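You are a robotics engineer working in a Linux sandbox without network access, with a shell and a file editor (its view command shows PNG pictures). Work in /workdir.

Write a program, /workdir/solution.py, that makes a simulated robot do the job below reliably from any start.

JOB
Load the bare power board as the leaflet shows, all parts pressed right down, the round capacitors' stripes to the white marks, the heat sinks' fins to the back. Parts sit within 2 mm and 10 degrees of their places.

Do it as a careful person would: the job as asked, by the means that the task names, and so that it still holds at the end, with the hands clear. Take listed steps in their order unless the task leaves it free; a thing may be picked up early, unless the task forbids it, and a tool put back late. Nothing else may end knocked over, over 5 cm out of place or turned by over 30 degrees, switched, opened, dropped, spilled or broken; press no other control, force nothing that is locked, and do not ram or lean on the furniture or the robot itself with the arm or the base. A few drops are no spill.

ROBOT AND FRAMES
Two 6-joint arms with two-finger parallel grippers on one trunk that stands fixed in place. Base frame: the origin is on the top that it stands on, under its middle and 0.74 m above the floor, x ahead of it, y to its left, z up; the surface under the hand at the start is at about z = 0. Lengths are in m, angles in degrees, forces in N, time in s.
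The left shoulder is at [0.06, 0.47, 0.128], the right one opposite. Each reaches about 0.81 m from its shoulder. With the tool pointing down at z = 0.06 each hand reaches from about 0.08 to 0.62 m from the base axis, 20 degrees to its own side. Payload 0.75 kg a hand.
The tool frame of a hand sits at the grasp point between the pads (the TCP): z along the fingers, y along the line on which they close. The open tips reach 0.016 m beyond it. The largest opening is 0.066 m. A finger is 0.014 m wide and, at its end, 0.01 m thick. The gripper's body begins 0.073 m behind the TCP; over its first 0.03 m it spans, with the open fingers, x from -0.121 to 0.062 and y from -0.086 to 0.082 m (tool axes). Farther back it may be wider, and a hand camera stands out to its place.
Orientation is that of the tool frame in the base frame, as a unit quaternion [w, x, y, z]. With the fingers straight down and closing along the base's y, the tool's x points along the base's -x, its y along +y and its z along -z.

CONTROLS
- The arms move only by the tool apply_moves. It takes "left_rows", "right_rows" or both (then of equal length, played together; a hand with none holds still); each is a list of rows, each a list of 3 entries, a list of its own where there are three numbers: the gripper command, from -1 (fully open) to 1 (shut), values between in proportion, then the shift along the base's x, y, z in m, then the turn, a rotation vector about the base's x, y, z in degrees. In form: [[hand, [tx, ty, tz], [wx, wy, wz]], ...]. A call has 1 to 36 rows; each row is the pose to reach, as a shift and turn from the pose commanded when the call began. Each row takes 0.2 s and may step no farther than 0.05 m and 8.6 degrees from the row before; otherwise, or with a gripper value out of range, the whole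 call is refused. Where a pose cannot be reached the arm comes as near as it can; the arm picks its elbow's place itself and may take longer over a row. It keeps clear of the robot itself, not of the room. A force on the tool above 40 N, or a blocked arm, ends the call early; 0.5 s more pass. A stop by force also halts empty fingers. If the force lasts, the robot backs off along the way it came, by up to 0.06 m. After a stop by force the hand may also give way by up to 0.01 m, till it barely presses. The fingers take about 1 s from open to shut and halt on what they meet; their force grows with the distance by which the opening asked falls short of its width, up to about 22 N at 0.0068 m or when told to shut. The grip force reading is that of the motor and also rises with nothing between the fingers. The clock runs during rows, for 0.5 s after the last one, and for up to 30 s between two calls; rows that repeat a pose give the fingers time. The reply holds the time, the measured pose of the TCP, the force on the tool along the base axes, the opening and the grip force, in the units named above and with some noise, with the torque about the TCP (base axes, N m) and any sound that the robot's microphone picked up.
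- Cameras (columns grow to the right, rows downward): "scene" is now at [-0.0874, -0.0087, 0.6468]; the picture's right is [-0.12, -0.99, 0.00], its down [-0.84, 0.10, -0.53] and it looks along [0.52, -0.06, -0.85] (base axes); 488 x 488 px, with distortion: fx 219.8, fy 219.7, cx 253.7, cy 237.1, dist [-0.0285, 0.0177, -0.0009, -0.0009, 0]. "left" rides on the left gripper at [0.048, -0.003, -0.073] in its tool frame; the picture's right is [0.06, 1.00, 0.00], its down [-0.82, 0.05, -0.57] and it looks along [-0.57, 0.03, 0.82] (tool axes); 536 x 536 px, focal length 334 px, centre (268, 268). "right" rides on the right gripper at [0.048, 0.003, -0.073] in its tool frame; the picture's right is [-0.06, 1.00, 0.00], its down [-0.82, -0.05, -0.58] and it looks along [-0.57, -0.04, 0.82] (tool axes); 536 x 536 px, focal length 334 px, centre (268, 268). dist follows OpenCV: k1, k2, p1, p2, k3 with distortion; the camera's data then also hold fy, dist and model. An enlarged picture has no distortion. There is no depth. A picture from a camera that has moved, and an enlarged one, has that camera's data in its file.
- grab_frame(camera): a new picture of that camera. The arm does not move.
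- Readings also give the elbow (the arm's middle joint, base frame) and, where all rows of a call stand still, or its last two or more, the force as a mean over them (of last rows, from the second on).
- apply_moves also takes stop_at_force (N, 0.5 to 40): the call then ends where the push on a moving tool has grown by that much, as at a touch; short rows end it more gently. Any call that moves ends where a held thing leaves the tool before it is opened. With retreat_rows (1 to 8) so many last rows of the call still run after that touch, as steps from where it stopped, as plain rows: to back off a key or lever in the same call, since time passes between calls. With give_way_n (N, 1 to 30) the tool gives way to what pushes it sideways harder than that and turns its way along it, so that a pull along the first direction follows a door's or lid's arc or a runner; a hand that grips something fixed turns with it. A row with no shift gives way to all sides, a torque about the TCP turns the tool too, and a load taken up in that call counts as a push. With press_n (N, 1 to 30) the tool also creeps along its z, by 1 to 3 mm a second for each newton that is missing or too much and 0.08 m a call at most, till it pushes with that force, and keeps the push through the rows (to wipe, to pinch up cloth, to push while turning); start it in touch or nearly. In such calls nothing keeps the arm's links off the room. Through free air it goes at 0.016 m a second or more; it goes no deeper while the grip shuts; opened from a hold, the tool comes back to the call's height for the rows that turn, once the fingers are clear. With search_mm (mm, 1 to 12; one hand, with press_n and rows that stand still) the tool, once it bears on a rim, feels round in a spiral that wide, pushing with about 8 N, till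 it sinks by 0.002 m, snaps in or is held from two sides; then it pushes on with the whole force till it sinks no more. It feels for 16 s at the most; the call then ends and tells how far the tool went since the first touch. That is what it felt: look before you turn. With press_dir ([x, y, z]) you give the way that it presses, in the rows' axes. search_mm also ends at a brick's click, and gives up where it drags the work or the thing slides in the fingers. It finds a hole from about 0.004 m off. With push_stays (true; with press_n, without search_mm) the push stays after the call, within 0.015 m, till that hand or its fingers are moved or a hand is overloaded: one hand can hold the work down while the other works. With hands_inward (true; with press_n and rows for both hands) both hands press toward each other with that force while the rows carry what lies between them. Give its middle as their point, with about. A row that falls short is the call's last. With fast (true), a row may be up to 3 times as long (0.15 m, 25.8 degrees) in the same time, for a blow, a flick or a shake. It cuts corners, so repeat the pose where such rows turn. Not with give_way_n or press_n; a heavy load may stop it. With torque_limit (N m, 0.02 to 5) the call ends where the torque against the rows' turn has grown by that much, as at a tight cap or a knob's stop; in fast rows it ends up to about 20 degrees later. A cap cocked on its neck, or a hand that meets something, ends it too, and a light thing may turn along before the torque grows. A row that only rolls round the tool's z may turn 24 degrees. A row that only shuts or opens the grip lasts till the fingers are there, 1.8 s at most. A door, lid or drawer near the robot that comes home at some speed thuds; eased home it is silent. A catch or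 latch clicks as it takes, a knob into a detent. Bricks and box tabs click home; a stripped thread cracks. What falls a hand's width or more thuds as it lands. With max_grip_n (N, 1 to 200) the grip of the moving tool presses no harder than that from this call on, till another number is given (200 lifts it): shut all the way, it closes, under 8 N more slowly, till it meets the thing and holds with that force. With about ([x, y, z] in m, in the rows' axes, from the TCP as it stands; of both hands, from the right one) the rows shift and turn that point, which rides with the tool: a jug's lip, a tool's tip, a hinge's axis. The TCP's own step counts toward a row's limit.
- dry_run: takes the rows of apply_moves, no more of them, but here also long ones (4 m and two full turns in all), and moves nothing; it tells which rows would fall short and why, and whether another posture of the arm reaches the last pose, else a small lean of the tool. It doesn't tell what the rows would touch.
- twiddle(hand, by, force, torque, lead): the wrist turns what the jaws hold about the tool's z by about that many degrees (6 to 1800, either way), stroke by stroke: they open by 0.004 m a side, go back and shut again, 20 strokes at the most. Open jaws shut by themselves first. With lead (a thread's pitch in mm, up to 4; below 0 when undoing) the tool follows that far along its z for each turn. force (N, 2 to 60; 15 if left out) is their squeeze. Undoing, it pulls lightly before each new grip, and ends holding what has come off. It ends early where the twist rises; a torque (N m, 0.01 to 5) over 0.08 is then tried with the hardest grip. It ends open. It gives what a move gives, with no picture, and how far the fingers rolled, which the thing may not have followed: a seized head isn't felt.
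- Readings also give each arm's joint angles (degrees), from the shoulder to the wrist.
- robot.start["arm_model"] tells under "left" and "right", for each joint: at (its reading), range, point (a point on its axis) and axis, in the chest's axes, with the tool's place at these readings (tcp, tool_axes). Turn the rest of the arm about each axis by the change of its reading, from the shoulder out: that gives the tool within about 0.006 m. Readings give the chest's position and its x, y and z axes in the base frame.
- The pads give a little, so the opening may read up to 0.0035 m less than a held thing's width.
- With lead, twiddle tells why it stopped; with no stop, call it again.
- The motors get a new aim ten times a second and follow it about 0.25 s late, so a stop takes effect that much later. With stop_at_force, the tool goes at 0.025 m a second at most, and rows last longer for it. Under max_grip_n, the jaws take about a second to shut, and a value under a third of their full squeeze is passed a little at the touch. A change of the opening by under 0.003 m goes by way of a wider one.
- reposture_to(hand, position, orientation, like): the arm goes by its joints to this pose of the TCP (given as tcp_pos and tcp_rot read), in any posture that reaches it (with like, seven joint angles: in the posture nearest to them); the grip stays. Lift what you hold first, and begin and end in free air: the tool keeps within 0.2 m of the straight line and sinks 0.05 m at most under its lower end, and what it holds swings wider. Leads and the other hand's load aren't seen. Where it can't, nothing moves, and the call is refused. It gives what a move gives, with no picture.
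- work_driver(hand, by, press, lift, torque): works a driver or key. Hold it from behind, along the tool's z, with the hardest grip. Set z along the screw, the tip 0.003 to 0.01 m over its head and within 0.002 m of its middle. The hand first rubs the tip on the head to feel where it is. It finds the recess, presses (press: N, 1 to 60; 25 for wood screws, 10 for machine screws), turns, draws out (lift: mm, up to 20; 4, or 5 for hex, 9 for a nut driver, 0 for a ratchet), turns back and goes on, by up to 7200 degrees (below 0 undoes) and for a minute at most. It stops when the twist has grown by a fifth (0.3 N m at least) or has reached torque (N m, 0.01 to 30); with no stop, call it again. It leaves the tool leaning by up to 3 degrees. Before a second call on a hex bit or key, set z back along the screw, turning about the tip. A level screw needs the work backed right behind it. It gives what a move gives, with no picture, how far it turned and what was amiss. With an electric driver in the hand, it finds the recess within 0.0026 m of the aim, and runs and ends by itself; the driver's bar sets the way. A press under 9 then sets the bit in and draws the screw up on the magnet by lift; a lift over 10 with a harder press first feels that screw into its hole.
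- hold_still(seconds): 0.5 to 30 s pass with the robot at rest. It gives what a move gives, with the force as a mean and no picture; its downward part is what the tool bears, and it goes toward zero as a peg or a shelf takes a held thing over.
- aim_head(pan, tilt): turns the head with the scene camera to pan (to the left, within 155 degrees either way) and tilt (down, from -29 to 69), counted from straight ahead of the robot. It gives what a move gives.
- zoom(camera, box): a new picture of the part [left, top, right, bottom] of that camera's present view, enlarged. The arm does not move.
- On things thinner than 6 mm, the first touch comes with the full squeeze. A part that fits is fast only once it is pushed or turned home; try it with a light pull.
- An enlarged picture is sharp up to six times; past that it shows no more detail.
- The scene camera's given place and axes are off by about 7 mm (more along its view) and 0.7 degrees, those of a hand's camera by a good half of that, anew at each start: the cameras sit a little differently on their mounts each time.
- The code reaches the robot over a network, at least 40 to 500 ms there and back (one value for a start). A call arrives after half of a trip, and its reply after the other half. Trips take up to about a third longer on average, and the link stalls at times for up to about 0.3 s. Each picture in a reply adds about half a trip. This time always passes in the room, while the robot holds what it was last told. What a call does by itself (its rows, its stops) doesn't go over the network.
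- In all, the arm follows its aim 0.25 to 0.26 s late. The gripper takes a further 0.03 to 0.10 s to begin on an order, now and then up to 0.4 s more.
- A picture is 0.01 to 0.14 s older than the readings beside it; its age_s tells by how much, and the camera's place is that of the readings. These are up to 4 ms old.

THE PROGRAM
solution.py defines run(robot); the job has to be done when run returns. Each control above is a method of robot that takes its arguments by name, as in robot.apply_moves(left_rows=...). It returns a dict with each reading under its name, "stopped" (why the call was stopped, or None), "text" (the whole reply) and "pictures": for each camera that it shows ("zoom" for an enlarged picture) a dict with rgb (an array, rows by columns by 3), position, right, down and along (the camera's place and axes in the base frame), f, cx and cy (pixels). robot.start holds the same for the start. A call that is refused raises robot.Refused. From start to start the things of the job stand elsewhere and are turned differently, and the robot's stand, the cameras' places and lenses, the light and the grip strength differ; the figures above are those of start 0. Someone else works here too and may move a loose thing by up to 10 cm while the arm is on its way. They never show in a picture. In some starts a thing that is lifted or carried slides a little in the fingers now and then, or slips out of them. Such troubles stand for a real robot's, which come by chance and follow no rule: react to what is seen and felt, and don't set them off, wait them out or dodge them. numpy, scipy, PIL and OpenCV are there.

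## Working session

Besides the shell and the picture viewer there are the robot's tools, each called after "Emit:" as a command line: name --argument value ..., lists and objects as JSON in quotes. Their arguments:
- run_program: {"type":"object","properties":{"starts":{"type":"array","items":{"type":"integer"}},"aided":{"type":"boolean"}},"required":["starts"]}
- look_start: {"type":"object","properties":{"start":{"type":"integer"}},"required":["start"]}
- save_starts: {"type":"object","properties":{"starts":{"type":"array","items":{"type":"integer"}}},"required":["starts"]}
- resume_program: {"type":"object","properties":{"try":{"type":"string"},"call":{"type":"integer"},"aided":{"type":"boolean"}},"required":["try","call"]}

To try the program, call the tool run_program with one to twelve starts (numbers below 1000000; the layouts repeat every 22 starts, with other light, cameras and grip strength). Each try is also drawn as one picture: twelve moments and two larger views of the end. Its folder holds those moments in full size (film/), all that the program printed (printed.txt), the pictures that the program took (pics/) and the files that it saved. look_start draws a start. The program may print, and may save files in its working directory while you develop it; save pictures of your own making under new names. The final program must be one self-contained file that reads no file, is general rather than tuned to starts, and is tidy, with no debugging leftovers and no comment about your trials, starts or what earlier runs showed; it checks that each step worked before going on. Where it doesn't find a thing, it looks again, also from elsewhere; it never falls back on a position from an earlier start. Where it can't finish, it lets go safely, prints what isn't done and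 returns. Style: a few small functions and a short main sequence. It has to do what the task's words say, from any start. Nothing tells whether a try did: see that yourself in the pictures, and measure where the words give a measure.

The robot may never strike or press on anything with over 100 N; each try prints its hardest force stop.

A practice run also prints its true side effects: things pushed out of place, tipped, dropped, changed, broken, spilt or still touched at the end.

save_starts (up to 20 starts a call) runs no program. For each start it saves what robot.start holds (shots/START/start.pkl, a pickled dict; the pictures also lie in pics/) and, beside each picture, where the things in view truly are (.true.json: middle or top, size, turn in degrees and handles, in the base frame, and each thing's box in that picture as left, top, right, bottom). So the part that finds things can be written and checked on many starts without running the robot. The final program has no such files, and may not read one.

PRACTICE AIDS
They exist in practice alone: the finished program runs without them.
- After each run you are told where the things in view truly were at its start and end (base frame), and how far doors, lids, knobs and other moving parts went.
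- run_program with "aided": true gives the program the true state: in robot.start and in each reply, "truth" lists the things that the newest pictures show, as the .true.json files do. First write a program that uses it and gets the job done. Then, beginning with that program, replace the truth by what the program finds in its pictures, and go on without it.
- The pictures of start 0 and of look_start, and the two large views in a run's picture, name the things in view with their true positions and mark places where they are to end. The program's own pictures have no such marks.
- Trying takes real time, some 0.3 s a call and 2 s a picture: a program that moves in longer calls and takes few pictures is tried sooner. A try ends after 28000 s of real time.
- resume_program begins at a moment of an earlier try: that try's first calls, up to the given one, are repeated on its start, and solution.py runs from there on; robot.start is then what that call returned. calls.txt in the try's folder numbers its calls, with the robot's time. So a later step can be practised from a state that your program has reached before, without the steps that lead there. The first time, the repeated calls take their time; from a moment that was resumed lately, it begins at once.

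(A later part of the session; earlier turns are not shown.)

```bash
cd /workdir; ls; wc -l src/*; cat src/60_skills.py
```

```text
dev
pics
runs
shots
solution.py
src
start0
   160 src/00_head.py
   202 src/10_shapes.py
   389 src/20_vision.py
    76 src/25_board.py
   185 src/30_arm.py
   266 src/35_rig.py
    77 src/40_calibrate.py
    82 src/42_bench.py
   165 src/45_survey.py
   249 src/50_plan.py
   162 src/60_skills.py
   184 src/70_seat.py
   134 src/90_main.py
  2331 total
# ---------------------------------------------------------------- handling a part

def close_view(rig, bench, arm, part, unlike=None):
    """An enlarged picture of a part from a free line of sight, well apart from another one if given."""
    solids = bench.solids(part)
    corners = apply(part.pose, part.shape.hull.corners)
    corners = corners[corners[:, 2] > part.middle[2]]
    sights = [s for s in downward_sights(48) if unlike is None or s @ unlike < np.cos(38 * DEG)]
    hidden = np.array([blocked(corners, part.middle - 150 * s, solids, 2).mean() for s in sights])
    try:
        visit(rig, arm, part.middle, (130, 175), np.array(sights)[hidden <= np.median(hidden)], bench.no_go)
    except DeadEnd:
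        visit(rig, arm, part.middle, (150, 200, 260), sights, bench.no_go)
    view = rig.look(arm, part.middle, 2 * part.shape.radius + 36)
    view.screens += [p.solid for p in bench.seated] + [s.at(bench.board) for s in RAILS]
    return view


def examine(rig, bench, part):
    """Measures a loose part's pose from two sides; if it is not there, it is struck from the record."""
    arm, shape = nearest_arm(rig, part.middle), part.shape
    views = [close_view(rig, bench, arm, part)]
    fit = locate(shape, views, part.middle, 14, [part.pose])
    note("first", part, fit, views)
    if convincing(fit):
        part.pose = fit.pose
        line = unit(part.middle - views[0].eye)
        views.append(close_view(rig, bench, arm, part, line))
        fit = locate(shape, views, part.middle, 8, [shift(along * line) @ part.pose for along in (-6, -3, 0, 3, 6)])
        note("examine", part, fit, views)
    found = Part(part.name, fit.pose)
    if not convincing(fit) or hovering(found, bench.holder) < -6 or bench.taken(found.middle) and part.name != "fuse cover":
        bench.forget(part)
        return False
    part.pose, part.score = fit.pose, fit.score
    if part.name == "fuse":
        part.pose = part.pose @ levelling(part)
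    bench.loose = [other for other in bench.loose if clearance(other.middle, [part.solid]) > 1] + [part]
    return True


def seen_again(rig, arm, part, depth_error=1.5):
    """The fit of a part that is already known well, as this arm's camera sees it now."""
    view = rig.look(arm, part.middle, 2 * part.shape.radius + 20)
    turns, axes = [turn(angle * DEG * Z, part.middle) for angle in (0, -6, 6)], facing(unit(part.middle - view.eye))
    fit = follow_up(part.shape, part.pose, view, turns, axes.T[:2], trust(1.5, (1.5, 1.5, depth_error), axes))
    note("again", part, fit, [view])
    return fit


def inspect(rig, arm, all_ways=False):
    """Measures how the load lies between the fingers; with all_ways, also which way round it is."""
    load, shape = arm.load, arm.load.shape
    view = rig.look(arm, arm.carried.middle, 2 * shape.radius + 18).moved(inv(arm.tool()))
    turns = [turn(angle * DEG * Y, PAD) for angle in (0, -7, 7, -14, 14, -22, 22, -32, 32)]
    fit = follow_up(shape, load.pose, view, turns, np.array([X, Z]), trust((4, 10, 4), (3, 0.7, 3)))
    note("inspect", load, fit, [view])
    if all_ways or not convincing(fit):
        fit = unless_beaten(fit, best_fit(shape, [fit.pose @ turn(np.pi * Z, shape.middle)], [view]))
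        fit = unless_beaten(fit, best_way_round(shape, fit, [view]) if convincing(fit)
                            else locate(shape, [view], load.middle, 10))
        note("other way", load, fit, [view])
    if fit.share < 0.6 and not convincing(fit):
        raise DeadEnd(f"the {load.name} is not seen between the fingers")
    load.pose = by_stripe(shape, fit, [view]).pose


def reach(rig, arm, part, hold, slack):
    """Slides the fingers round a part, which part() gives as it lies just then."""
    def goal():
        return part().pose @ hold.poses[0]

    depth = TIP[2] - apply(inv(hold.poses[0]), part().shape.corners)[:, 2].min()
    arm.opening = min(hold.spans[0] + 2 * slack, WIDEST)
    rig.settle(arm, goal() @ shift(-(depth + 4) * Z), 1.5, 3)
    rig.settle(arm, goal(), 1.2, 3)
    note("reached", arm.miss(goal()) @ goal()[:3, :3], arm.force)
    if norm(arm.miss(goal())) > 3:
        raise Trouble(f"the fingers did not get round the {part().name}")


def pinch(rig, arm, part, hold):
    """Shuts the fingers on a part and takes it as the load, squared up between them."""
    rig.grip(arm, 0)
    slip = inv(arm.tool()) @ part.pose @ hold.poses[0]
    note("pinch", part.name, arm.width, hold.widths[0], slip)
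    if not max(hold.widths[0] - 5, 1.2) < arm.width < hold.spans[0] + 2:
        raise Trouble(f"the fingers missed the {part.name}")
    slip = shift((apply(slip, PAD) - PAD) * (1, 0, 1)) @ turn(rotvec(slip) * Y, PAD)
    arm.load = Part(part.name, slip @ inv(hold.poses[0]))


def let_go(rig, arm, slack, push=np.zeros(3)):
    opening = present_hold(arm).spans[0] + 2 * slack
    arm.load = None
    rig.grip(arm, opening, push)
    rig.step(arm, arm.tool() @ shift(-STANDOFF * Z))


def pick(rig, bench, part, arm, hold):
    slack = picking_costs(bench, arm, hold, part)[1][0]
    arm.opening = WIDEST
    bring(rig, arm, arm.solve(part.pose @ hold.poses[0] @ shift(-STANDOFF * Z)), bench.no_go)
    fit = seen_again(rig, arm, part, 0.12)
    if not convincing(fit):
        raise Trouble(f"the {part.name} has moved")
    part.pose = fit.pose
    try:
        reach(rig, arm, lambda: Part(part.name, shift(-0.8 * (part.name == "fuse") * Z) @ part.pose), hold, slack)
    except Trouble:
        bench.snags += [solid.at(arm.tool()) for solid in fingers(arm.gap, BEYOND_FINGER)]
        raise
    pinch(rig, arm, part, hold)
    bench.loose.remove(part)
    bench.snags = []
    rig.step(arm, shift(STANDOFF * Z) @ arm.tool())
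    inspect(rig, arm, all_ways=True)


def hand_over(rig, bench, giver, hold, meeting):
    taker, planned = rig.other(giver), giver.load.pose
    taker.opening = min(hold.spans[0] + 24, WIDEST)
    travel(rig, dict(zip((giver, taker), meeting)), bench.no_go)
    rig.grip(giver, 0)
    inspect(rig, giver)
    slid = apply(giver.load.pose, giver.load.shape.corners) - apply(planned, giver.load.shape.corners)
    if norm(slid, axis=1).max() > 3 and not len(passable(hold, present_hold(giver), 1)):
        raise Trouble(f"the {giver.load.name} has slid in the fingers")
    fit = seen_again(rig, taker, giver.carried)
    if not convincing(fit):
        raise Trouble(f"the {giver.load.name} is not seen from the other hand")
    offered = Part(giver.load.name, inv(giver.tool()) @ fit.pose)
    reach(rig, taker, lambda: Part(offered.name, giver.tool() @ offered.pose), hold, HANDOVER_SLACK)
    pinch(rig, taker, Part(offered.name, giver.tool() @ offered.pose), hold)
    let_go(rig, giver, 3)
    inspect(rig, taker, all_ways=True)


def free_spots(bench, radius):
    """Level places on the foams and on the mat before the board, each with the room round it."""
    strip = apply(bench.mat, [(-133, y, MAT_TOP) for y in range(-140, 141, 20)])
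    spots = np.concatenate([grid(foam.corners.mean(0), 30, 3, FOAM_TOP).reshape(-1, 3) for foam in bench.foams]
                           + [strip] * int(radius < 22))
    room = clearance(spots + 5 * Z, [part.solid for part in bench.loose] + bench.holder + bench.rests + KEEP_OUT, 70)
    return [(spot, free) for spot, free in zip(spots, room) if free > min(radius + 10, room.max() - 1)]


def set_down(rig, bench, arm, for_both=False):
    """Lays the load on a free spot in the hand's handiest attitude, if asked where both hands reach it."""
    load, options = arm.load, []
    for (spot, free), heading in product(free_spots(bench, load.shape.radius), np.arange(8) * np.pi / 4):
        T = pose(spin(2, heading) @ DOWNWARD) @ load.pose
        T = shift(spot - apply(T, load.shape.middle)) @ laid_flat(load.shape, T)
        lowest = np.r_[apply(T, load.shape.corners), apply(T @ inv(load.pose), hand_points(arm.gap))][:, 2].min()
        T = shift((spot[2] + 1 - lowest) * Z) @ T @ inv(load.pose)
        own, others = (strain(a.solve(np.array([T, shift(STANDOFF * Z) @ T]))).max() for a in (arm, rig.other(arm)))
        options.append((own + for_both * min(others, 20) + effort(arm, arm.solve(T)) / 5 - free / 10 - spot[2] / 4, T))
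    T = min(options, key=lambda option: option[0])[1]
    bring(rig, arm, arm.solve(shift(STANDOFF * Z) @ T), bench.no_go)
    rig.step(arm, T)
    bench.loose.append(arm.carried)
    let_go(rig, arm, 5)
```

```bash
cd /workdir; cat src/90_main.py src/50_plan.py
```

```text
# ---------------------------------------------------------------- the job

TRIES = 10


def candidates(rig, bench, name):
    """The known parts of a name, the plainest first; then, or if one has gone astray, what a search turns up."""
    def known():
        return sorted((part for part in bench.loose if part.name == name), key=score_of, reverse=True)

    if name not in bench.astray:
        yield from known()
    near = bench.astray.pop(name, bench.board[:3, 3])
    for hues in [hues_of(name), set()] if hues_of(name) else [set()]:
        yield from Search(rig, bench, [name], True, hues).parts(near)
    yield from known()
    bench.mistakes = []


def make_room(rig, bench, part):
    """Lays a part that cannot be used as it lies where both hands reach it, or else moves one of its neighbours."""
    for other in sorted(bench.loose, key=lambda other: norm(other.middle - part.middle)):
        if other is part or norm(other.middle - part.middle) < 70 and examine(rig, bench, other):
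            _, arm, hold = plan_pick(rig, bench, other)
            if arm:
                pick(rig, bench, other, arm, hold)
                return set_down(rig, bench, arm, for_both=other is part)
    bench.snags = []
    raise Trouble(f"there is no room to grasp the {part.name}")


def fetch(rig, bench, ways):
    """Finds a part for the slot and picks it up; gives the arm that holds it."""
    name = ways.slot.name
    for _ in range(3):
        part = next((part for part in candidates(rig, bench, name) if examine(rig, bench, part)), None)
        if part is None:
            raise Trouble(f"no {name} was found")
        _, arm, hold = plan_pick(rig, bench, part, ways)
        if arm:
            note("pick", name, _, arm.name, part.pose[2, :3], hold.poses[0][:3, 1], hold.poses[0][:3, 2], apply(hold.poses[0], PAD))
            pick(rig, bench, part, arm, hold)
            return arm
        note("room", name, part.pose)
        make_room(rig, bench, part)
    raise Trouble(f"no way was found to use the {name}")


def fill(rig, bench, slot, failures):
    """Gets a part into a slot, passing it between the hands until one can seat it."""
    ways = Ways(rig, bench, slot, failures)
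    arm = next((arm for arm in rig.arms if arm.load), None) or fetch(rig, bench, ways)
    for _ in range(3):
        plan = plan_handover(rig, bench, arm, ways)
        if plan is None:
            break
        note("pass", plan[0].costs[0], plan[0].poses[0][:3, 1], plan[0].poses[0][:3, 2], apply(plan[0].poses[0], PAD))
        hand_over(rig, bench, arm, *plan)
        arm = rig.other(arm)
    insert(rig, bench, arm, slot)


def free_hands(rig, bench, keep=None):
    """Gets the hands clear of things and lays down what they hold, except for a part of the given name."""
    for arm in sorted(rig.arms, key=lambda arm: arm.load is not None):
        if not arm.load and arm.opening == 0:
            rig.grip(arm, arm.width + 8)
        if arm.room(arm.q, bench.no_go + rig.other(arm).solids(), 11) < 10:
            with suppress(DeadEnd):
                rig.step(arm, shift(STANDOFF * Z) @ arm.tool() if arm.load else arm.tool() @ shift(-STANDOFF * Z))
    for arm in rig.arms:
        if arm.load and arm.load.name != keep:
            set_down(rig, bench, arm)


def load_slot(rig, bench, slot):
    """Tries until a part is seen to be seated in the slot; tells whether it is."""
    keep = slot.name
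    for failures in range(TRIES):
        note("checkpoint", rig, bench)
        try:
            if failures:
                free_hands(rig, bench, keep)
            if slot not in bench.filled:
                fill(rig, bench, slot, failures)
            confirm(rig, bench, slot)
            return True
        except Trouble as trouble:
            print(f"{trouble}; trying again")
            keep = None if isinstance(trouble, DeadEnd) or failures % 3 == 2 else slot.name
            if isinstance(trouble, Lost):
                bench.astray[trouble.part.name] = trouble.part.middle
    return False


def latch_again(rig, bench):
    """Goes over the latching parts again if one has been heard to come loose; tells whether all are seated."""
    for slot in [slot for slot in bench.filled[::-1] if slot.name in LATCHING and slot.name != "fuse"]:
        if unlatched(rig, bench) > 0 and not load_slot(rig, bench, slot):
            return False
    rig.latched += unlatched(rig, bench)
    return True


def prepare(rig):
    """Calibrates the arms and looks the bench over; gives what was learnt, or None."""
    for _ in range(3):
        try:
            bench = Bench(calibrate(rig))
            measure_furniture(rig, bench)
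            list(Search(rig, bench, list(SHAPES), False).parts(bench.board[:3, 3]))
            return bench
        except Trouble as trouble:
            print(f"{trouble}; trying again")
    return None


def withdraw(rig, bench):
    for _ in range(3):
        with suppress(Trouble):
            free_hands(rig, bench)
            return travel(rig, {arm: resting(arm) for arm in rig.arms}, bench.no_go)


def run(robot):
    rig = Rig(robot)
    bench = prepare(rig)
    if not bench:
        return print("nothing is loaded")
    to_do = list(SLOTS)
    while to_do and load_slot(rig, bench, to_do[0]) and latch_again(rig, bench):
        to_do.pop(0)
    withdraw(rig, bench)
    print("not done: " + ", ".join(slot.name for slot in to_do) if to_do else "all parts are seated")
# ---------------------------------------------------------------- choosing how to hold a part

HANDOVER_COST, HANDOVER_SLACK, STANDOFF = 3.0, 4.0, 55.0


class Holds:
    """Tool poses in a part's frame, with the width held, the opening that clears the part, and a cost."""

    def __init__(self, poses, widths, spans, costs):
        self.poses, self.widths, self.spans, self.costs = poses, widths, spans, costs

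    def __getitem__(self, which):
        return Holds(*[column[which] for column in vars(self).values()])

    def __len__(self):
        return len(self.costs)

    def __or__(self, other):
        return Holds(*map(np.concatenate, zip(vars(self).values(), vars(other).values())))

    def dearer(self, costs):
        """The same holds with costs added, the cheapest first and the impossible ones left out."""
        costs = self.costs + costs
        return Holds(self.poses, self.widths, self.spans, costs)[np.argsort(costs)[:np.sum(costs < NEVER)]]


def thickness_map(shape, frame):
    """Cells of the frame's x-z plane that the part covers, and its least and greatest y at each."""
    ticks = np.arange(-int(shape.radius), shape.radius)
    cells = np.array(list(product(ticks, [0], ticks)))
    low, high = np.full(len(cells), 99.0), np.full(len(cells), -99.0)
    for colour in {piece.colour for piece in shape.pieces if not piece.mark} - {"pin"}:
        planes = Solid(np.concatenate([p.corners for p in shape.pieces if p.colour == colour])).planes @ frame
        limits = -(cells @ planes[:, :3].T + planes[:, 3]) / (planes[:, 1] + 1e-9)
        a, b = limits[:, planes[:, 1] < -1e-9].max(1), limits[:, planes[:, 1] > -1e-9].min(1)
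        low, high = np.where(a < b, np.minimum(low, a), low), np.where(a < b, np.maximum(high, b), high)
    return cells[low < high], low[low < high], high[low < high]


@lru_cache(maxsize=2)
def all_holds(shape):
    """Every pinch in which the finger tips lie well on two opposite sides of a part."""
    axis, found = round_axis(shape), []
    leans, depths = (48, np.arange(4, 10, 0.75)) if axis == 0 else (24, np.array([4, 5.5, 7.5, 10, 13, 16, 20]))
    for closing in spin(2, np.arange(4) * np.pi / 2) if axis is None else spin(axis, np.arange(12) * np.pi / 6):
        frame = pose(closing, shape.middle)
        cells, low, high = thickness_map(shape, frame)
        for R in spin(1, np.arange(leans) * 2 * np.pi / leans):
            x, _, z = (cells @ R).T
            tips = np.array(list(product(np.arange(-16, 17, 4), z.min() + depths)))
            side, depth = x - tips[:, :1], tips[:, 1:] - z
            under = (depth > -1) & (abs(side) < 8)
            top = np.where(under, high, -99).max(1, keepdims=True)
            bottom = np.where(under, low, 99).min(1, keepdims=True)
            patches = (high > top - 0.7) * (low < bottom + 0.7) * np.exp(-(side / 6.5) ** 6) * (depth / 2).clip(0, 1)
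            for (a, b), y1, y0, area, moment in zip(tips, top[:, 0], bottom[:, 0], patches.sum(1), patches @ cells):
                if area > 26:
                    y = (y0 + y1) / 2
                    found.append((frame @ pose(R) @ shift((a, y, b) - TIP), y1 - y0,
                                  2 * max(high.max() - y, y - low.min()), 4 * np.exp(-area / 70) + norm(moment) / area / 10))
    return Holds(*map(np.array, zip(*found))).dearer(0)


def rough_holds(part):
    """Pinches across a lying part's middle from all sides: not firm, but good enough to move it."""
    corners = apply(part.pose, part.shape.corners) - part.middle
    levels = max(corners[:, 2].min() + 1.5, -8) + np.array([0, 3, 6])
    heading, lean, level = np.array(list(product(np.arange(24) * 15 * DEG, np.arange(-3, 4) * 15 * DEG,
                                                 levels[levels < corners[:, 2].max() - 2.4]))).T
    R = spin(2, heading) @ spin(1, np.pi + lean)
    low, high = (corners @ R[:, :, 1].T).min(0), (corners @ R[:, :, 1].T).max(0)
    depth = -(level + 7 * abs(np.sin(lean))) / np.cos(lean)
    poses = pose(R, part.middle) @ shift(np.outer((low + high) / 2, Y) + np.outer(depth, Z) - TIP)
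    askew = 1 - abs(R[:, :, 1] @ part.pose[:3, :3]).max(1)
    return Holds(inv(part.pose) @ poses, np.full(len(R), 2 * part.shape.half.min()), high - low,
                 6 + 12 * askew + (level - levels[0]) / 1.5)


def shuffled(holds, failures):
    """The holds with their costs varied, so that after a failure others are chosen."""
    rng = np.random.default_rng(failures)
    return holds.dearer(min(failures, 3) * 0.8 * (1 + np.sin(holds.poses[:, :3, 1:3].reshape(-1, 6) @ rng.normal(0, 2, 6))))


def hand_outline(holds, slack):
    """Points round each hold's hand in its tool frame, from shut to opened by a slack on each side."""
    shut = hand_points(0)
    side, outward = np.sign(hand_points(2) - shut), np.minimum(abs(shut[:, 1]) / 10, 1)
    spread = holds.widths[:, None] / 2 + outward * ((holds.spans - holds.widths)[:, None] / 2 + slack)
    return (shut + side * spread[..., None]).astype(np.float32)


def hand_distance(points, holds, slack):
    """The least distance of each set of points, given in the tool's frame, from that hold's hand."""
    folded = points.copy()
    beyond = abs(points[..., 1]) - holds.widths[:, None] / 2
    folded[..., 1] = beyond - beyond.clip(0, (holds.spans - holds.widths)[:, None] / 2 + slack)
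    return np.minimum(clearance(folded, fingers(0)[2:], 6), clearance(points, PALM, 24) / 4).min(1)


def tightness(room, least):
    return np.where(room > least, 3 * np.exp((least - np.maximum(room, least)) / 1.3), NEVER)


def placing_costs(arm, holds, T, solids, slack, retreat):
    """The cost of each hold on a part that stands at T, for reach, lean and room round the hand."""
    tools = T @ holds.poses
    lean = np.arccos(np.clip(-tools[:, 2, 2], -1, 1))
    costs = np.where(lean < 50 * DEG, (lean / (30 * DEG)) ** 2, NEVER)
    k = np.flatnonzero(costs < NEVER)
    q = [arm.solve(U) for U in (tools[k], shift(retreat * Z) @ tools[k], tools[k] @ shift(-retreat * Z))]
    costs[k] += np.max([strain(angles) for angles in q], 0)
    k = np.flatnonzero(costs < NEVER)
    points = apply(tools[k], hand_outline(holds[k], slack))
    room = clearance(points, solids + KEEP_OUT, 12)
    room[:, -len(PALM_POINTS):] = room[:, -len(PALM_POINTS):] / 2 - 2
    costs[k] += tightness(room.min(1, initial=12), 0)
    return costs


def seating_costs(bench, arm, holds, slot):
    """For each of the part's ways round and each hold, the cost of seating the part with it."""
    off_axis = norm(apply(holds.poses, PAD)[:, :2] - SHAPES[slot.name].middle[:2], axis=1)
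    lean = 1 - abs(holds.poses[:, 2, 2]) if slot.name != "fuse" else 0
    return np.array([placing_costs(arm, holds, bench.seat(slot) @ twin, bench.solids(), 2, 40)
                     for twin in twins(SHAPES[slot.name])]) + (off_axis / 5) ** 2 + 8 * lean


def picking_costs(bench, arm, holds, part):
    """For each hold the cost of picking the part up with it, and the slack that the fingers get."""
    T = shift(-np.clip(hovering(part, bench.solids(part)), -2.5, 2.5) * Z) @ part.pose
    near = bench.solids(part) + bench.snags
    wide = [solid.widened(3) for solid in near + bench.rests]
    options = [(wide, 5, 0.5), (wide, 3.5, 0.8), (wide, 2, 2), (near, 2, 8)]
    costs = np.array([placing_costs(arm, holds, T, solids, slack, STANDOFF) + extra for solids, slack, extra in options])
    return costs.min(0), np.array([slack for _, slack, _ in options])[costs.argmin(0)]


def passable(holds, partners, enough):
    """The holds that can pass a part to or from one of the partners, with the whole cost."""
    best = np.full(len(holds), NEVER)
    facing_each = holds.poses[:, :3, 2] @ partners.poses[:, :3, 2].T
    first, second = np.nonzero(facing_each < 0.55)
    costs = HANDOVER_COST + partners.costs[second] + 1.5 * (facing_each[first, second] + 0.1) ** 2
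    order = np.argsort(holds.costs[first] + costs)[:90000]
    for k in np.array_split(order, len(order) // 1500 + 1):
        k = k[costs[k] < best[first[k]] - 0.3]
        a, b = holds[first[k]], partners[second[k]]
        between = (inv(a.poses) @ b.poses).astype(np.float32)
        room = hand_distance(apply(between, hand_outline(b, HANDOVER_SLACK)), a, HANDOVER_SLACK)
        free = room > 1.3
        back = apply(inv(between[free]).astype(np.float32), hand_outline(a[free], HANDOVER_SLACK))
        room[free] = np.minimum(room[free], hand_distance(back, b[free], HANDOVER_SLACK))
        np.minimum.at(best, first[k], costs[k] + 2 * tightness(room, 1.3))
        if np.sum(best < NEVER) >= enough and len(k) and (holds.costs + best).min() < (a.costs + costs[k]).max() + 0.5:
            break
    return holds.dearer(best)


class Ways:
    """The holds from which each arm can get a part into its slot, at once or through the other hand."""

    def __init__(self, rig, bench, slot, failures=0):
        self.rig, self.bench, self.slot = rig, bench, slot
        self.holds = shuffled(all_holds(SHAPES[slot.name]), failures)
        self.seating = {arm: self.direct(arm, self.holds) for arm in rig.arms}

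    def direct(self, arm, holds):
        return holds.dearer(seating_costs(self.bench, arm, holds, self.slot).min(0))

    @lru_cache(maxsize=2)
    def between(self, arm):
        return passable(self.holds[:2500], self.seating[self.rig.other(arm)][:200], 200)

    def onward(self, arm, holds, limit=NEVER):
        """The holds with the cost of all that is still to come; ways dearer than a limit are not sought."""
        other, ways = self.rig.other(arm), self.direct(arm, holds)
        for count, seating in ((1, self.seating[other]), (2, self.seating[arm])):
            if len(seating) and len(holds):
                least = holds.costs[0] + seating.costs[0] + count * HANDOVER_COST + (count - 1) * self.holds.costs[0]
                if least + 1 < ways.costs.min(initial=limit):
                    ways = ways | passable(holds[:600], seating[:400] if count == 1 else self.between(other), 1)
        return ways.dearer(0)


def levelling(part):
    """For a round part, the turn about its axis after which some of its holds close level."""
    axis, up = round_axis(part.shape), part.pose[2, :3]
    if axis is None:
        return np.eye(4)
    return turn(np.arctan2(up[(axis + 2) % 3], up[(axis + 1) % 3]) * np.eye(3)[axis], part.shape.middle)


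def plan_pick(rig, bench, part, ways=None):
    """The best arm and hold for picking a part up, with a view to seating it if ways are given."""
    holds, best = (ways.holds if ways else all_holds(part.shape))[:], (NEVER, None, None)
    holds.poses = levelling(part) @ holds.poses
    holds = holds if ways else holds | rough_holds(part)
    for arm in sorted(rig.arms, key=lambda arm: norm(part.middle - arm.shoulder[:3, 3])):
        picks = holds.dearer(picking_costs(bench, arm, holds, part)[0])
        picks = ways.onward(arm, picks, best[0]) if ways else picks
        if len(picks) and picks.costs[0] < best[0]:
            best = picks.costs[0], arm, picks[:1]
    return best


def present_hold(arm):
    tool, body = inv(arm.load.pose), apply(arm.load.pose, arm.load.shape.corners)
    span = 2 * abs(body[:, 1]).max()
    return Holds(tool[None], np.array([min(arm.width + 2, span)]), np.array([span]), np.zeros(1))


def plan_meeting(rig, bench, giver, hold):
    """Joint angles at which the giver offers its load so that the other hand can take it with a hold."""
    taker, solids = rig.other(giver), bench.no_go
    turns = np.array([facing(z) @ spin(2, roll) for z in directions(260) if z[2] < 0.3 for roll in np.arange(18) * np.pi / 9])
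    places = np.array(list(product((260, 340), np.arange(-240, 241, 80), (125, 165, 215, 275))), float)
    over_foam = clearance(places * (1, 1, 0), bench.foams) < -14
    taking, found = giver.load.pose @ hold.poses[0], []
    for place, soft_landing in zip(places, over_foam):
        tools = pose(turns, place) @ shift(-TIP)
        a, b = giver.solve(tools), taker.solve(tools @ taking)
        costs = strain(a) + strain(b) + place[2] / 120 - 0.7 * soft_landing + effort(giver, a) / 15
        found += [(costs[k], tools[k]) for k in np.argsort(costs)[:12] if costs[k] < NEVER]
    for _, T in sorted(found, key=lambda pair: pair[0]):
        back = np.array([np.eye(4), shift(-STANDOFF * Z)])
        a, b = giver.solve(T @ back), taker.solve(T @ taking @ back)
        if min(leeway(a).min(), leeway(b).min()) > 0 and taker.room(b, solids, 16).min() > 15 \
                and giver.room(a, solids + taker.solids(b[0])[:2], 16).min() > 15:
            return a[0], b[1]
    return None


def plan_handover(rig, bench, giver, ways):
    """The other hand's hold and the arms' meeting, or None if the giver had better seat its load itself."""
    held, taker = present_hold(giver), rig.other(giver)
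    own = ways.direct(giver, held).costs.min(initial=NEVER)
    if own < HANDOVER_COST + 2:
        return None
    holds = passable(ways.seating[taker], held, 20)
    if holds.costs.min(initial=NEVER) > 2 * HANDOVER_COST + 3:
        holds = (holds | passable(ways.between(taker), held, 20)).dearer(0)
    for k in np.flatnonzero(holds.costs < own)[:8]:
        meeting = plan_meeting(rig, bench, giver, holds[[k]])
        if meeting:
            return holds[[k]], meeting
    if own >= NEVER:
        raise DeadEnd(f"the {giver.load.name} cannot be passed on")
    return None
```

```bash
cd /workdir; cat src/70_seat.py src/45_survey.py src/42_bench.py
```

```text
# ---------------------------------------------------------------- seating a part

ENTRY = {"fuse": 6.0, "fuse cover": 9.0}


def check_board(rig, bench, arm, slot):
    """Refits the board's pose about a slot as this arm's camera sees it now."""
    view = rig.look(arm)
    view.screens += [part.solid for part in bench.seated + ([arm.carried] if arm.load else [])]
    known = board_pose(*bench.board[:2, 3], heading_of(bench.board))
    fit = fit_print(known, view, (2.5, 2, 1.5, 1, 1), trust((0.1, 0.1, 0.3), (1, 1, 0.4)))
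    if fit.share < 0.6:
        fit = max(fit, search_print(view, known[:2, 3], 110, heading_of(known) + np.arange(-15, 16, 3) * DEG), key=score_of)
    note("print", fit.score, fit.share, inv(bench.board) @ fit.pose)
    if fit.score > 20 and fit.share > 0.5:
        bench.board = pose(spin(2, heading_of(fit.pose)), apply(fit.pose, slot[1:])) @ shift(-np.array(slot[1:]))


def off_seat(bench, slot, T):
    """For a part at this pose, how far its foot is beside its seat and how far above it at the most."""
    shape = SHAPES[slot.name]
    foot = np.array([X, -X, Y / 2, -Y / 2]) * shape.half * (0.8, slot.name != "fuse", 0)
    offsets = min((apply(inv(bench.seat(slot)) @ T @ twin, foot) - foot for twin in twins(shape)), key=norm)
    if slot.name != "fuse" and T[2, 2] < 0.9:
        return NEVER, NEVER
    return norm(offsets[:, :2], axis=1).max(), offsets[:, 2].max()


def engaged(bench, slot, T):
    """Whether a part at this pose has entered its slot."""
    aside, above = off_seat(bench, slot, T)
    return aside < 4 and above < ENTRY.get(slot.name, PIN) - 2


def seating_pose(bench, arm, slot):
    """The handiest pose of the tool at which its load is seated."""
    costs = seating_costs(bench, arm, present_hold(arm), slot)[:, 0]
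    if costs.min() >= NEVER:
        raise Trouble(f"the {slot.name} lies badly in the fingers")
    return bench.seat(slot) @ twins(arm.load.shape)[costs.argmin()] @ inv(arm.load.pose)


def line_up(rig, bench, arm, slot):
    """Brings the load over its slot and looks at both; gives the tool's pose at which it is seated."""
    goal = seating_pose(bench, arm, slot)
    for _ in range(2):
        bring(rig, arm, arm.solve(shift(48 * Z) @ goal), bench.no_go)
        check_board(rig, bench, arm, slot)
        inspect(rig, arm, all_ways=True)
        planned, goal = goal, seating_pose(bench, arm, slot)
        if norm(rotvec(goal @ inv(planned))) < 20 * DEG and norm((goal - planned)[:3, 3]) < 15:
            return goal
    raise Trouble(f"the {slot.name} could not be lined up")


def firm_pushes(bench, slot, T):
    """Forces for a part that has entered; the fuse is also worked lengthwise, off the stops at its ends."""
    inward = bench.board[:3, 0] * np.sign((bench.seat(slot) - T)[:3, 3] @ bench.board[:3, 0])
    return [side * inward - 13 * Z for side in ((0, 4, -4, 8, -8) if slot.name == "fuse" else (0, 0))]


def go_in(rig, bench, arm, slot, goal):
    """Lowers the load, pushes it in and feels round if it stands on something; tells whether it has entered."""
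    def height():
        return off_seat(bench, slot, arm.carried.pose)[1]

    def short(level):
        return rig.latched <= latched if slot.name in LATCHING else height() > level

    def work(forces):
        for force in forces:
            if short(1) and (force[2] > -10 or height() < entry - 1.6):
                rig.push(arm, force)
                note("pushed", arm, slot, bench)

    entry, latched = ENTRY.get(slot.name, PIN), rig.latched
    rig.step(arm, shift((entry + 5) * Z) @ goal)
    rig.settle(arm, shift((entry + 1.5) * Z) @ goal, (0.7, 0.7, 1.5), 5)
    note("above", arm, slot, bench)
    rig.step(arm, shift((entry - 3) * Z) @ goal)
    note("down", arm, slot, bench)
    work([-4 * Z, -9 * Z, *firm_pushes(bench, slot, arm.carried.pose)])
    if short(2.2):
        rig.feel_round(arm)
        note("felt", arm, slot, bench)
        work(firm_pushes(bench, slot, arm.carried.pose))
    if rig.latched > latched:
        return True
    with suppress(DeadEnd):
        inspect(rig, arm)
    note("seen", arm, slot, bench)
    return engaged(bench, slot, arm.carried.pose)


def insert(rig, bench, arm, slot):
    for _ in range(3):
        if go_in(rig, bench, arm, slot, line_up(rig, bench, arm, slot)):
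            bench.filled.append(slot)
            return let_go(rig, arm, 2.5, -4 * Z)
        rig.step(arm, shift(40 * Z) @ arm.tool())
    raise DeadEnd(f"the {slot.name} does not go in")


def pressing_holds():
    """Poses of the shut hand, upright or leaning, with its tips across a part and their lowest point at the origin."""
    leans, tip = np.arange(-24, 25, 12) * DEG, finger_corners([(0, -7, 7, -10, 10)], 1, 0)
    turns = [spin(2, a) @ spin(0, b) @ spin(1, c) @ DOWNWARD for a, b, c in product((-np.pi / 2, np.pi / 2), leans, leans)]
    poses = [pose(R) @ shift(-tip[tip @ R[2] < (tip @ R[2]).min() + 0.1].mean(0)) for R in turns]
    return Holds(np.array(poses), *np.zeros((3, len(poses))))


def press_home(rig, bench, slot, force):
    """Presses on the top of a part with shut fingers; gives how far it stands proud as they feel it."""
    def top():
        return bench.seat(slot) @ shift((SHAPES[slot.name].middle + SHAPES[slot.name].half) * Z)

    holds, over = pressing_holds(), shift(3 * Z) @ top()
    costs = np.array([placing_costs(arm, holds, over, bench.solids(), 0, 40) + effort(arm, arm.solve(over @ holds.poses)) / 2
                      for arm in rig.arms])
    which, k = divmod(costs.argmin(), len(holds))
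    arm = rig.arms[which]
    arm.opening = 0
    bring(rig, arm, arm.solve(shift(40 * Z) @ top() @ holds.poses[k]), bench.no_go)
    check_board(rig, bench, arm, slot)
    goal = top() @ holds.poses[k]
    rig.settle(arm, shift(5 * Z) @ goal, (1.2, 1.2, 3), 3)
    rig.step(arm, goal)
    for share in (0.6, 1, 1):
        if arm.miss(goal)[2] > -2:
            rig.push(arm, -share * force * Z)
            note("top press", arm.name, arm.miss(goal), arm.force, goal[2, :2] * 57)
    proud = arm.miss(goal)[2]
    rig.step(arm, shift(STANDOFF * Z) @ arm.tool())
    rig.grip(arm, WIDEST)
    return proud


def plainly_in(rig, bench, slot):
    """Whether one look from the nearest hand shows the part in its slot and the right way round."""
    part = Part(slot.name, bench.seat(slot))
    arm = min(rig.arms, key=lambda arm: norm(arm.tool()[:3, 3] - part.middle))
    view = rig.look(arm, part.middle, 2 * part.shape.radius + 30)
    view.screens += [other.solid for other in bench.seated if norm(other.middle - part.middle) > 5]
    starts = [shift(height * Z) @ part.pose for height in (0, 1.5, 3, 4.5)]
    fit = best_fit(part.shape, starts, [view], stiffness=trust((2, 2, 2), (0.3, 0.3, 1.5)))
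    note("seated", part, fit, [view])
    return convincing(fit) and engaged(bench, slot, fit.pose) and abs(stripe_angle(part.shape, fit.pose, view)) < 40 * DEG


def measured_in(rig, bench, slot, most):
    """Whether two looks show the part in its slot, at most so proud; if not, it counts as loose again."""
    part = Part(slot.name, bench.seat(slot))
    bench.filled.remove(slot)
    bench.loose.append(part)
    found = examine(rig, bench, part)
    aside, above = off_seat(bench, slot, part.pose)
    note("off seat", aside, above)
    if not found or aside > 3.5 or above > most:
        return False
    bench.loose.remove(part)
    bench.filled.append(slot)
    return True


def check_in_place(rig, bench, slot):
    if not plainly_in(rig, bench, slot) and not measured_in(rig, bench, slot, ENTRY.get(slot.name, PIN) - 1.5):
        raise Trouble(f"the {slot.name} has not stayed in its place")


def unlatched(rig, bench):
    """How many of the parts on the board have yet to be heard to latch."""
    return sum(slot.name in LATCHING for slot in bench.filled) - rig.latched


def confirm(rig, bench, slot):
    """Presses a part right down in its slot and makes sure of it by sound or touch, or else by sight."""
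    check_in_place(rig, bench, slot)
    for force in (16, 24):
        proud = press_home(rig, bench, slot, force)
        check_in_place(rig, bench, slot)
        if unlatched(rig, bench) <= 0 if slot.name in LATCHING else -2 < proud < 1:
            return
    if not measured_in(rig, bench, slot, 1.5):
        raise Trouble(f"the {slot.name} does not go right down")
# ---------------------------------------------------------------- finding the loose parts

GROUND = 12.0
MAP_STEP, MAP_HALF = 1.5, 180


def standing_out(flat):
    """How much each pixel differs from what runs on for longer than any part in some direction."""
    log = (np.log(cv2.medianBlur(flat, 3) + np.float32(25)) * 100 - 320).clip(0, 255).astype(np.uint8)
    opened, closed = np.zeros_like(log), np.full_like(log, 255)
    for angle in np.arange(16) * np.pi / 16:
        end = np.round(25 * spin(2, angle)[:2, 0]).astype(int)
        line = cv2.line(np.zeros((51, 51), np.uint8), tuple(25 - end), tuple(25 + end), 1)
        opened = np.maximum(opened, cv2.morphologyEx(log, cv2.MORPH_OPEN, line))
        closed = np.minimum(closed, cv2.morphologyEx(log, cv2.MORPH_CLOSE, line))
    return np.maximum(log - opened.astype(np.float32), closed - log.astype(np.float32)).max(-1) / 100


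def grid(centre, step, half, height):
    ticks = np.arange(-half, half + 1) * step
    return np.stack([*np.meshgrid(ticks + centre[0], ticks + centre[1]), np.full((len(ticks),) * 2, height)], -1)


def spots_in(view, centre, hues):
    """Places about a centre where something small stands out and has the given hues, the clearest first."""
    def flat(image):
        return view.flattened(image, shift((*centre[:2], GROUND)), MAP_STEP, MAP_HALF)

    marks = soft((standing_out(flat(view.rgb)) - 0.2) / 0.08)
    for hue in hues:
        marks *= 2.5 * flat(likeness(view.hsv, hue))
    marks = cv2.GaussianBlur(marks, (0, 0), 4)
    peaks = (marks == cv2.dilate(marks, np.ones((13, 13)))) & (marks > 0.2)
    return grid(centre, MAP_STEP, MAP_HALF, GROUND)[peaks][np.argsort(-marks[peaks])]


def nearest_arm(rig, point):
    return min(rig.arms, key=lambda arm: norm(point - arm.shoulder[:3, 3]))


def measure_furniture(rig, bench):
    """Balances the cameras' colours on the pink foams; finds the mat by these and the leaflet by its bottom row."""
    centre, match = bench.board[:3, 3], 0
    for side in (-1, 1):
        target = centre + side * 300 * Y
        arm = nearest_arm(rig, target)
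        visit(rig, arm, target, (330, 290), downward_sights(25), bench.no_go)
        view, points = rig.look(arm), grid(target, 1, 220, FOAM_TOP)
        pixels, shown = view.project(points), np.array([view.shows(row) for row in points])
        core = (slice(150, -150),) * 2
        colour = np.median(sample(view.rgb, pixels[core])[shown[core]], 0)
        gains = (FOAM_COLOUR * colour[1] / colour).clip(0.7, 1.4)
        arm.gains = arm.gains * gains
        note("gains", arm.name, 10 * gains)
        pink = likeness(sample(view.tinted(gains).hsv, pixels), "foam") - 0.4
        match = match + cv2.blur(pink * shown, (250, 240))[130:-130, 130:-130]
    middle = centre[:2] + cv2.minMaxLoc(match)[3] - 90
    arm = nearest_arm(rig, centre - 60 * Y)
    sights = [s for s in downward_sights(50) if s[0] > 0.4]
    visit(rig, arm, np.r_[middle + (190, -40), 40], (300, 260), sights, bench.no_go)
    view = rig.look(arm)
    points = np.array([(178 + 0.45 * up, y, 0.89 * up) for y in range(-240, 140) for up in range(25, 70, 5)]) + (*middle, 0)
    saturation = sample(view.hsv, view.project(points))[:, 1]
    shown = view.shows(points)
    profile = ((saturation - saturation[shown].mean()) * shown).reshape(380, -1).sum(1)
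    pictures = np.repeat((-1.5, 0, 1, 0, -1.5, 0, 1), (31, 7, 94, 7, 54, 9, 95))
    bench.furnish(middle, np.correlate(profile, pictures).argmax() - 35)
    note("furniture", middle, np.correlate(profile, pictures).argmax() - 35)


def hues_of(name):
    return set(SHAPES[name].colours) & set(HUES)


def identify(view, spot, names):
    """The likeliest of the named parts at a spot; the grey ones are tried if no coloured one is plain."""
    def fit_of(name):
        return spot_fit(SHAPES[name], [view], spot - sight * (np.median(SHAPES[name].half) - 6), 14, 8)

    sight = unit(spot - view.eye)
    hsv = view.flattened(view.hsv, pose(facing(sight), spot), 1, 22)
    fits = {name: fit_of(name) for name in names for hue in hues_of(name) if 15 < likeness(hsv, hue).sum() < 1300}
    if not any(fit.score > PLAIN and fit.share > 0.6 for fit in fits.values()):
        fits |= {name: fit_of(name) for name in names if not hues_of(name)}
    if not fits:
        return None
    name = max(fits, key=lambda name: fits[name].score)
    fit = best_way_round(SHAPES[name], fits[name], [view])
    note("spot", Part(name, fit.pose), fit, [view])
    return Part(name, fit.pose, fit.score) if fit.score > 5 and fit.share > 0.42 else None


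def in_full_view(bench, view, points, margin):
    """Whether a view shows the points with their surroundings, and from near enough."""
    around = [view.shows(points + margin * move) for move in (0 * Z, X, -X, Y, -Y)]
    hidden = blocked(points + 10 * Z, view.eye, [bench.leaflet, *FIXTURES[1:]])
    return np.all(around, 0) & ~hidden & (norm(points - view.eye, axis=1) < 430)


class Search:
    """A look over the bench for parts of some names: on and about the mat, or farther and on the board too."""

    def __init__(self, rig, bench, names, wide, hues=frozenset()):
        self.rig, self.bench, self.names, self.wide, self.hues = rig, bench, names, wide, hues
        self.tried = []

    def possible(self, points):
        """Whether parts could lie at these points."""
        bench, margin = self.bench, 190 if self.wide else 85
        free = clearance(points + 20 * Z, [*FIXTURES, bench.leaflet] + ([] if self.wide else bench.holder)) > 4
        return free & (abs(points - bench.mat[:3, 3])[:, :2] < MAT.corners.max(0)[:2] + margin).all(1)

    def new_spots(self, view, centre):
        """Spots that have not been looked into and that nothing known accounts for."""
        bench = self.bench
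        for spot in spots_in(view, centre, self.hues):
            raised = view.on_level(view.project(spot), BOARD_TOP + 7)
            on_board = (abs(apply(inv(bench.board), raised)[:2]) < (125, 90)).all()
            known = [s.at(bench.board) for s in CLIPS] if on_board else bench.holder
            known += [part.solid for part in bench.seated]
            known += [part.solid for part in bench.loose if part.score > PLAIN and self.hues <= hues_of(part.name)]
            spot = raised if on_board else spot
            if (self.wide or not on_board) and all(norm(spot - other) > 14 for other in self.tried) \
                    and self.possible(spot[None])[0] and in_full_view(bench, view, spot[None], 25)[0] \
                    and not blocked(spot[None] - 2 * Z, view.eye, known, -2.5)[0]:
                self.tried.append(spot)
                yield spot

    def look_into(self, arm, spot):
        """Records the part at a spot, slid along the line of sight until it rests on something; gives it if new."""
        bench, view = self.bench, self.rig.look(arm, spot, 90)
        part = identify(view, spot, self.names)
        if not part or bench.taken(part.middle) or sum(norm(part.middle - place) < 15 for place in bench.mistakes) > 1:
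            return None
        for _ in range(3):
            gap = np.clip(hovering(part, bench.furniture), -6, 6)
            part.pose = shift(unit(part.middle - view.eye) * gap) @ part.pose
        same = [other for other in bench.loose if other.name == part.name and norm(part.middle - other.middle) < 14]
        bench.loose = [other for other in bench.loose if other not in same] + [max([part, *same], key=score_of)]
        return None if same else part

    def parts(self, near):
        """New parts, sought outward from a place: a plain one at once, doubtful ones when their view is done."""
        rig, bench = self.rig, self.bench
        unseen = grid(bench.mat[:2, 3], 35, 19, GROUND).reshape(-1, 3)
        unseen = unseen[self.possible(unseen) & (unseen[:, 0] > 20)]
        unseen[clearance(unseen, bench.holder) < 3, 2] = BOARD_TOP + 12
        while len(unseen):
            unseen = unseen[np.argsort(norm(unseen - near, axis=1))]
            centre = unseen[norm(unseen - unseen[0], axis=1) < 130].mean(0)
            arm, found = nearest_arm(rig, centre), []
            try:
                visit(rig, arm, centre, (310, 250), downward_sights(35), bench.no_go)
            except DeadEnd:
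                unseen = unseen[norm(unseen - unseen[0], axis=1) > 60]
                continue
            view = rig.look(arm)
            note("overview", centre, len(unseen))
            for spot in self.new_spots(view, centre):
                found += filter(None, [self.look_into(arm, spot)])
                if len(self.names) == 1 and found and found[-1].score > PLAIN:
                    break
            else:
                unseen = unseen[~in_full_view(bench, view, unseen, 38) & (norm(unseen - unseen[0], axis=1) > 40)]
            yield from sorted(found, key=score_of, reverse=True)
# ---------------------------------------------------------------- where everything is

PLAIN = 30.0
MAT_TOP, FOAM_TOP = 7.0, 15.0
MAT = box((-160, 160), (-450, 450), (-9, MAT_TOP))
FOAMS = [box((-125, 125), (y - 120, y + 120), (0, FOAM_TOP)) for y in (-300, 300)]
FOAM_COLOUR = np.array([1.34, 1, 1.02])
FUSE_RESTS = [box((-140, -126), (y - 3, y + 3), (0, 14)) for y in (27.5, 50.5)]
LEAFLET = Solid(np.array([(x, y, z) for y in (-212, 212) for x, z in ((176, 0), (312, 268), (330, 0))], float))
LOW_THINGS = box((60, 900), (-900, 900), (0, 50))


class Part:
    """A part with its pose (in the room, or in the tool's frame while it is held) and the evidence for it."""

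    def __init__(self, name, T, score=99.0):
        self.name, self.shape, self.pose, self.score = name, SHAPES[name], T, score

    @property
    def middle(self):
        return apply(self.pose, self.shape.middle)

    @property
    def solid(self):
        return self.shape.hull.at(self.pose)


def hovering(part, solids):
    """How far a part seems to float over the solids; pins that stick in the foam do not count."""
    gaps = clearance(apply(part.pose, part.shape.corners), solids)
    stuck = part.pose[2, 2] > 0.99 and gaps.min() < -2.5
    return gaps[part.shape.corners[:, 2] >= (0 if stuck else -PIN)].min()


class Bench:
    """The board, the furniture round it, the loose parts that are known and the slots that are filled."""

    def __init__(self, board):
        self.board, self.loose, self.filled = board, [], []
        self.mistakes, self.astray, self.snags = [], {}, []
        self.furnish(board[:2, 3], 16)

    def furnish(self, middle, leaflet_shift):
        self.mat = shift((*middle, 0))
        self.foams = [foam.at(self.mat) for foam in FOAMS]
        self.rests = [rest.at(self.mat) for rest in FUSE_RESTS]
        self.leaflet = LEAFLET.at(self.mat @ shift(leaflet_shift * Y))

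    def forget(self, part):
        """Strikes a part from the record; one that had been seen plainly is to be sought near there."""
        self.loose = [other for other in self.loose if other is not part]
        self.mistakes.append(part.middle)
        if part.score > PLAIN:
            self.astray[part.name] = part.middle

    def seat(self, slot):
        return self.board @ shift(slot[1:])

    @property
    def holder(self):
        return [s.at(self.board) for s in HOLDER]

    @property
    def furniture(self):
        return FIXTURES + self.foams + [MAT.at(self.mat), self.leaflet] + self.holder

    @property
    def seated(self):
        return [Part(slot.name, self.seat(slot)) for slot in self.filled]

    def taken(self, point):
        """Whether a point lies inside a seated part."""
        return clearance(point, [part.solid for part in self.seated]) < 0

    def solids(self, *without):
        parts = [part for part in self.loose if part not in without] + self.seated
        return self.furniture + [s.at(self.board) for s in CLIPS] + [part.solid for part in parts]

    @property
    def no_go(self):
        """What the arms keep clear of on their ways, unknown low things included."""
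        return self.solids() + KEEP_OUT + [LOW_THINGS]
```

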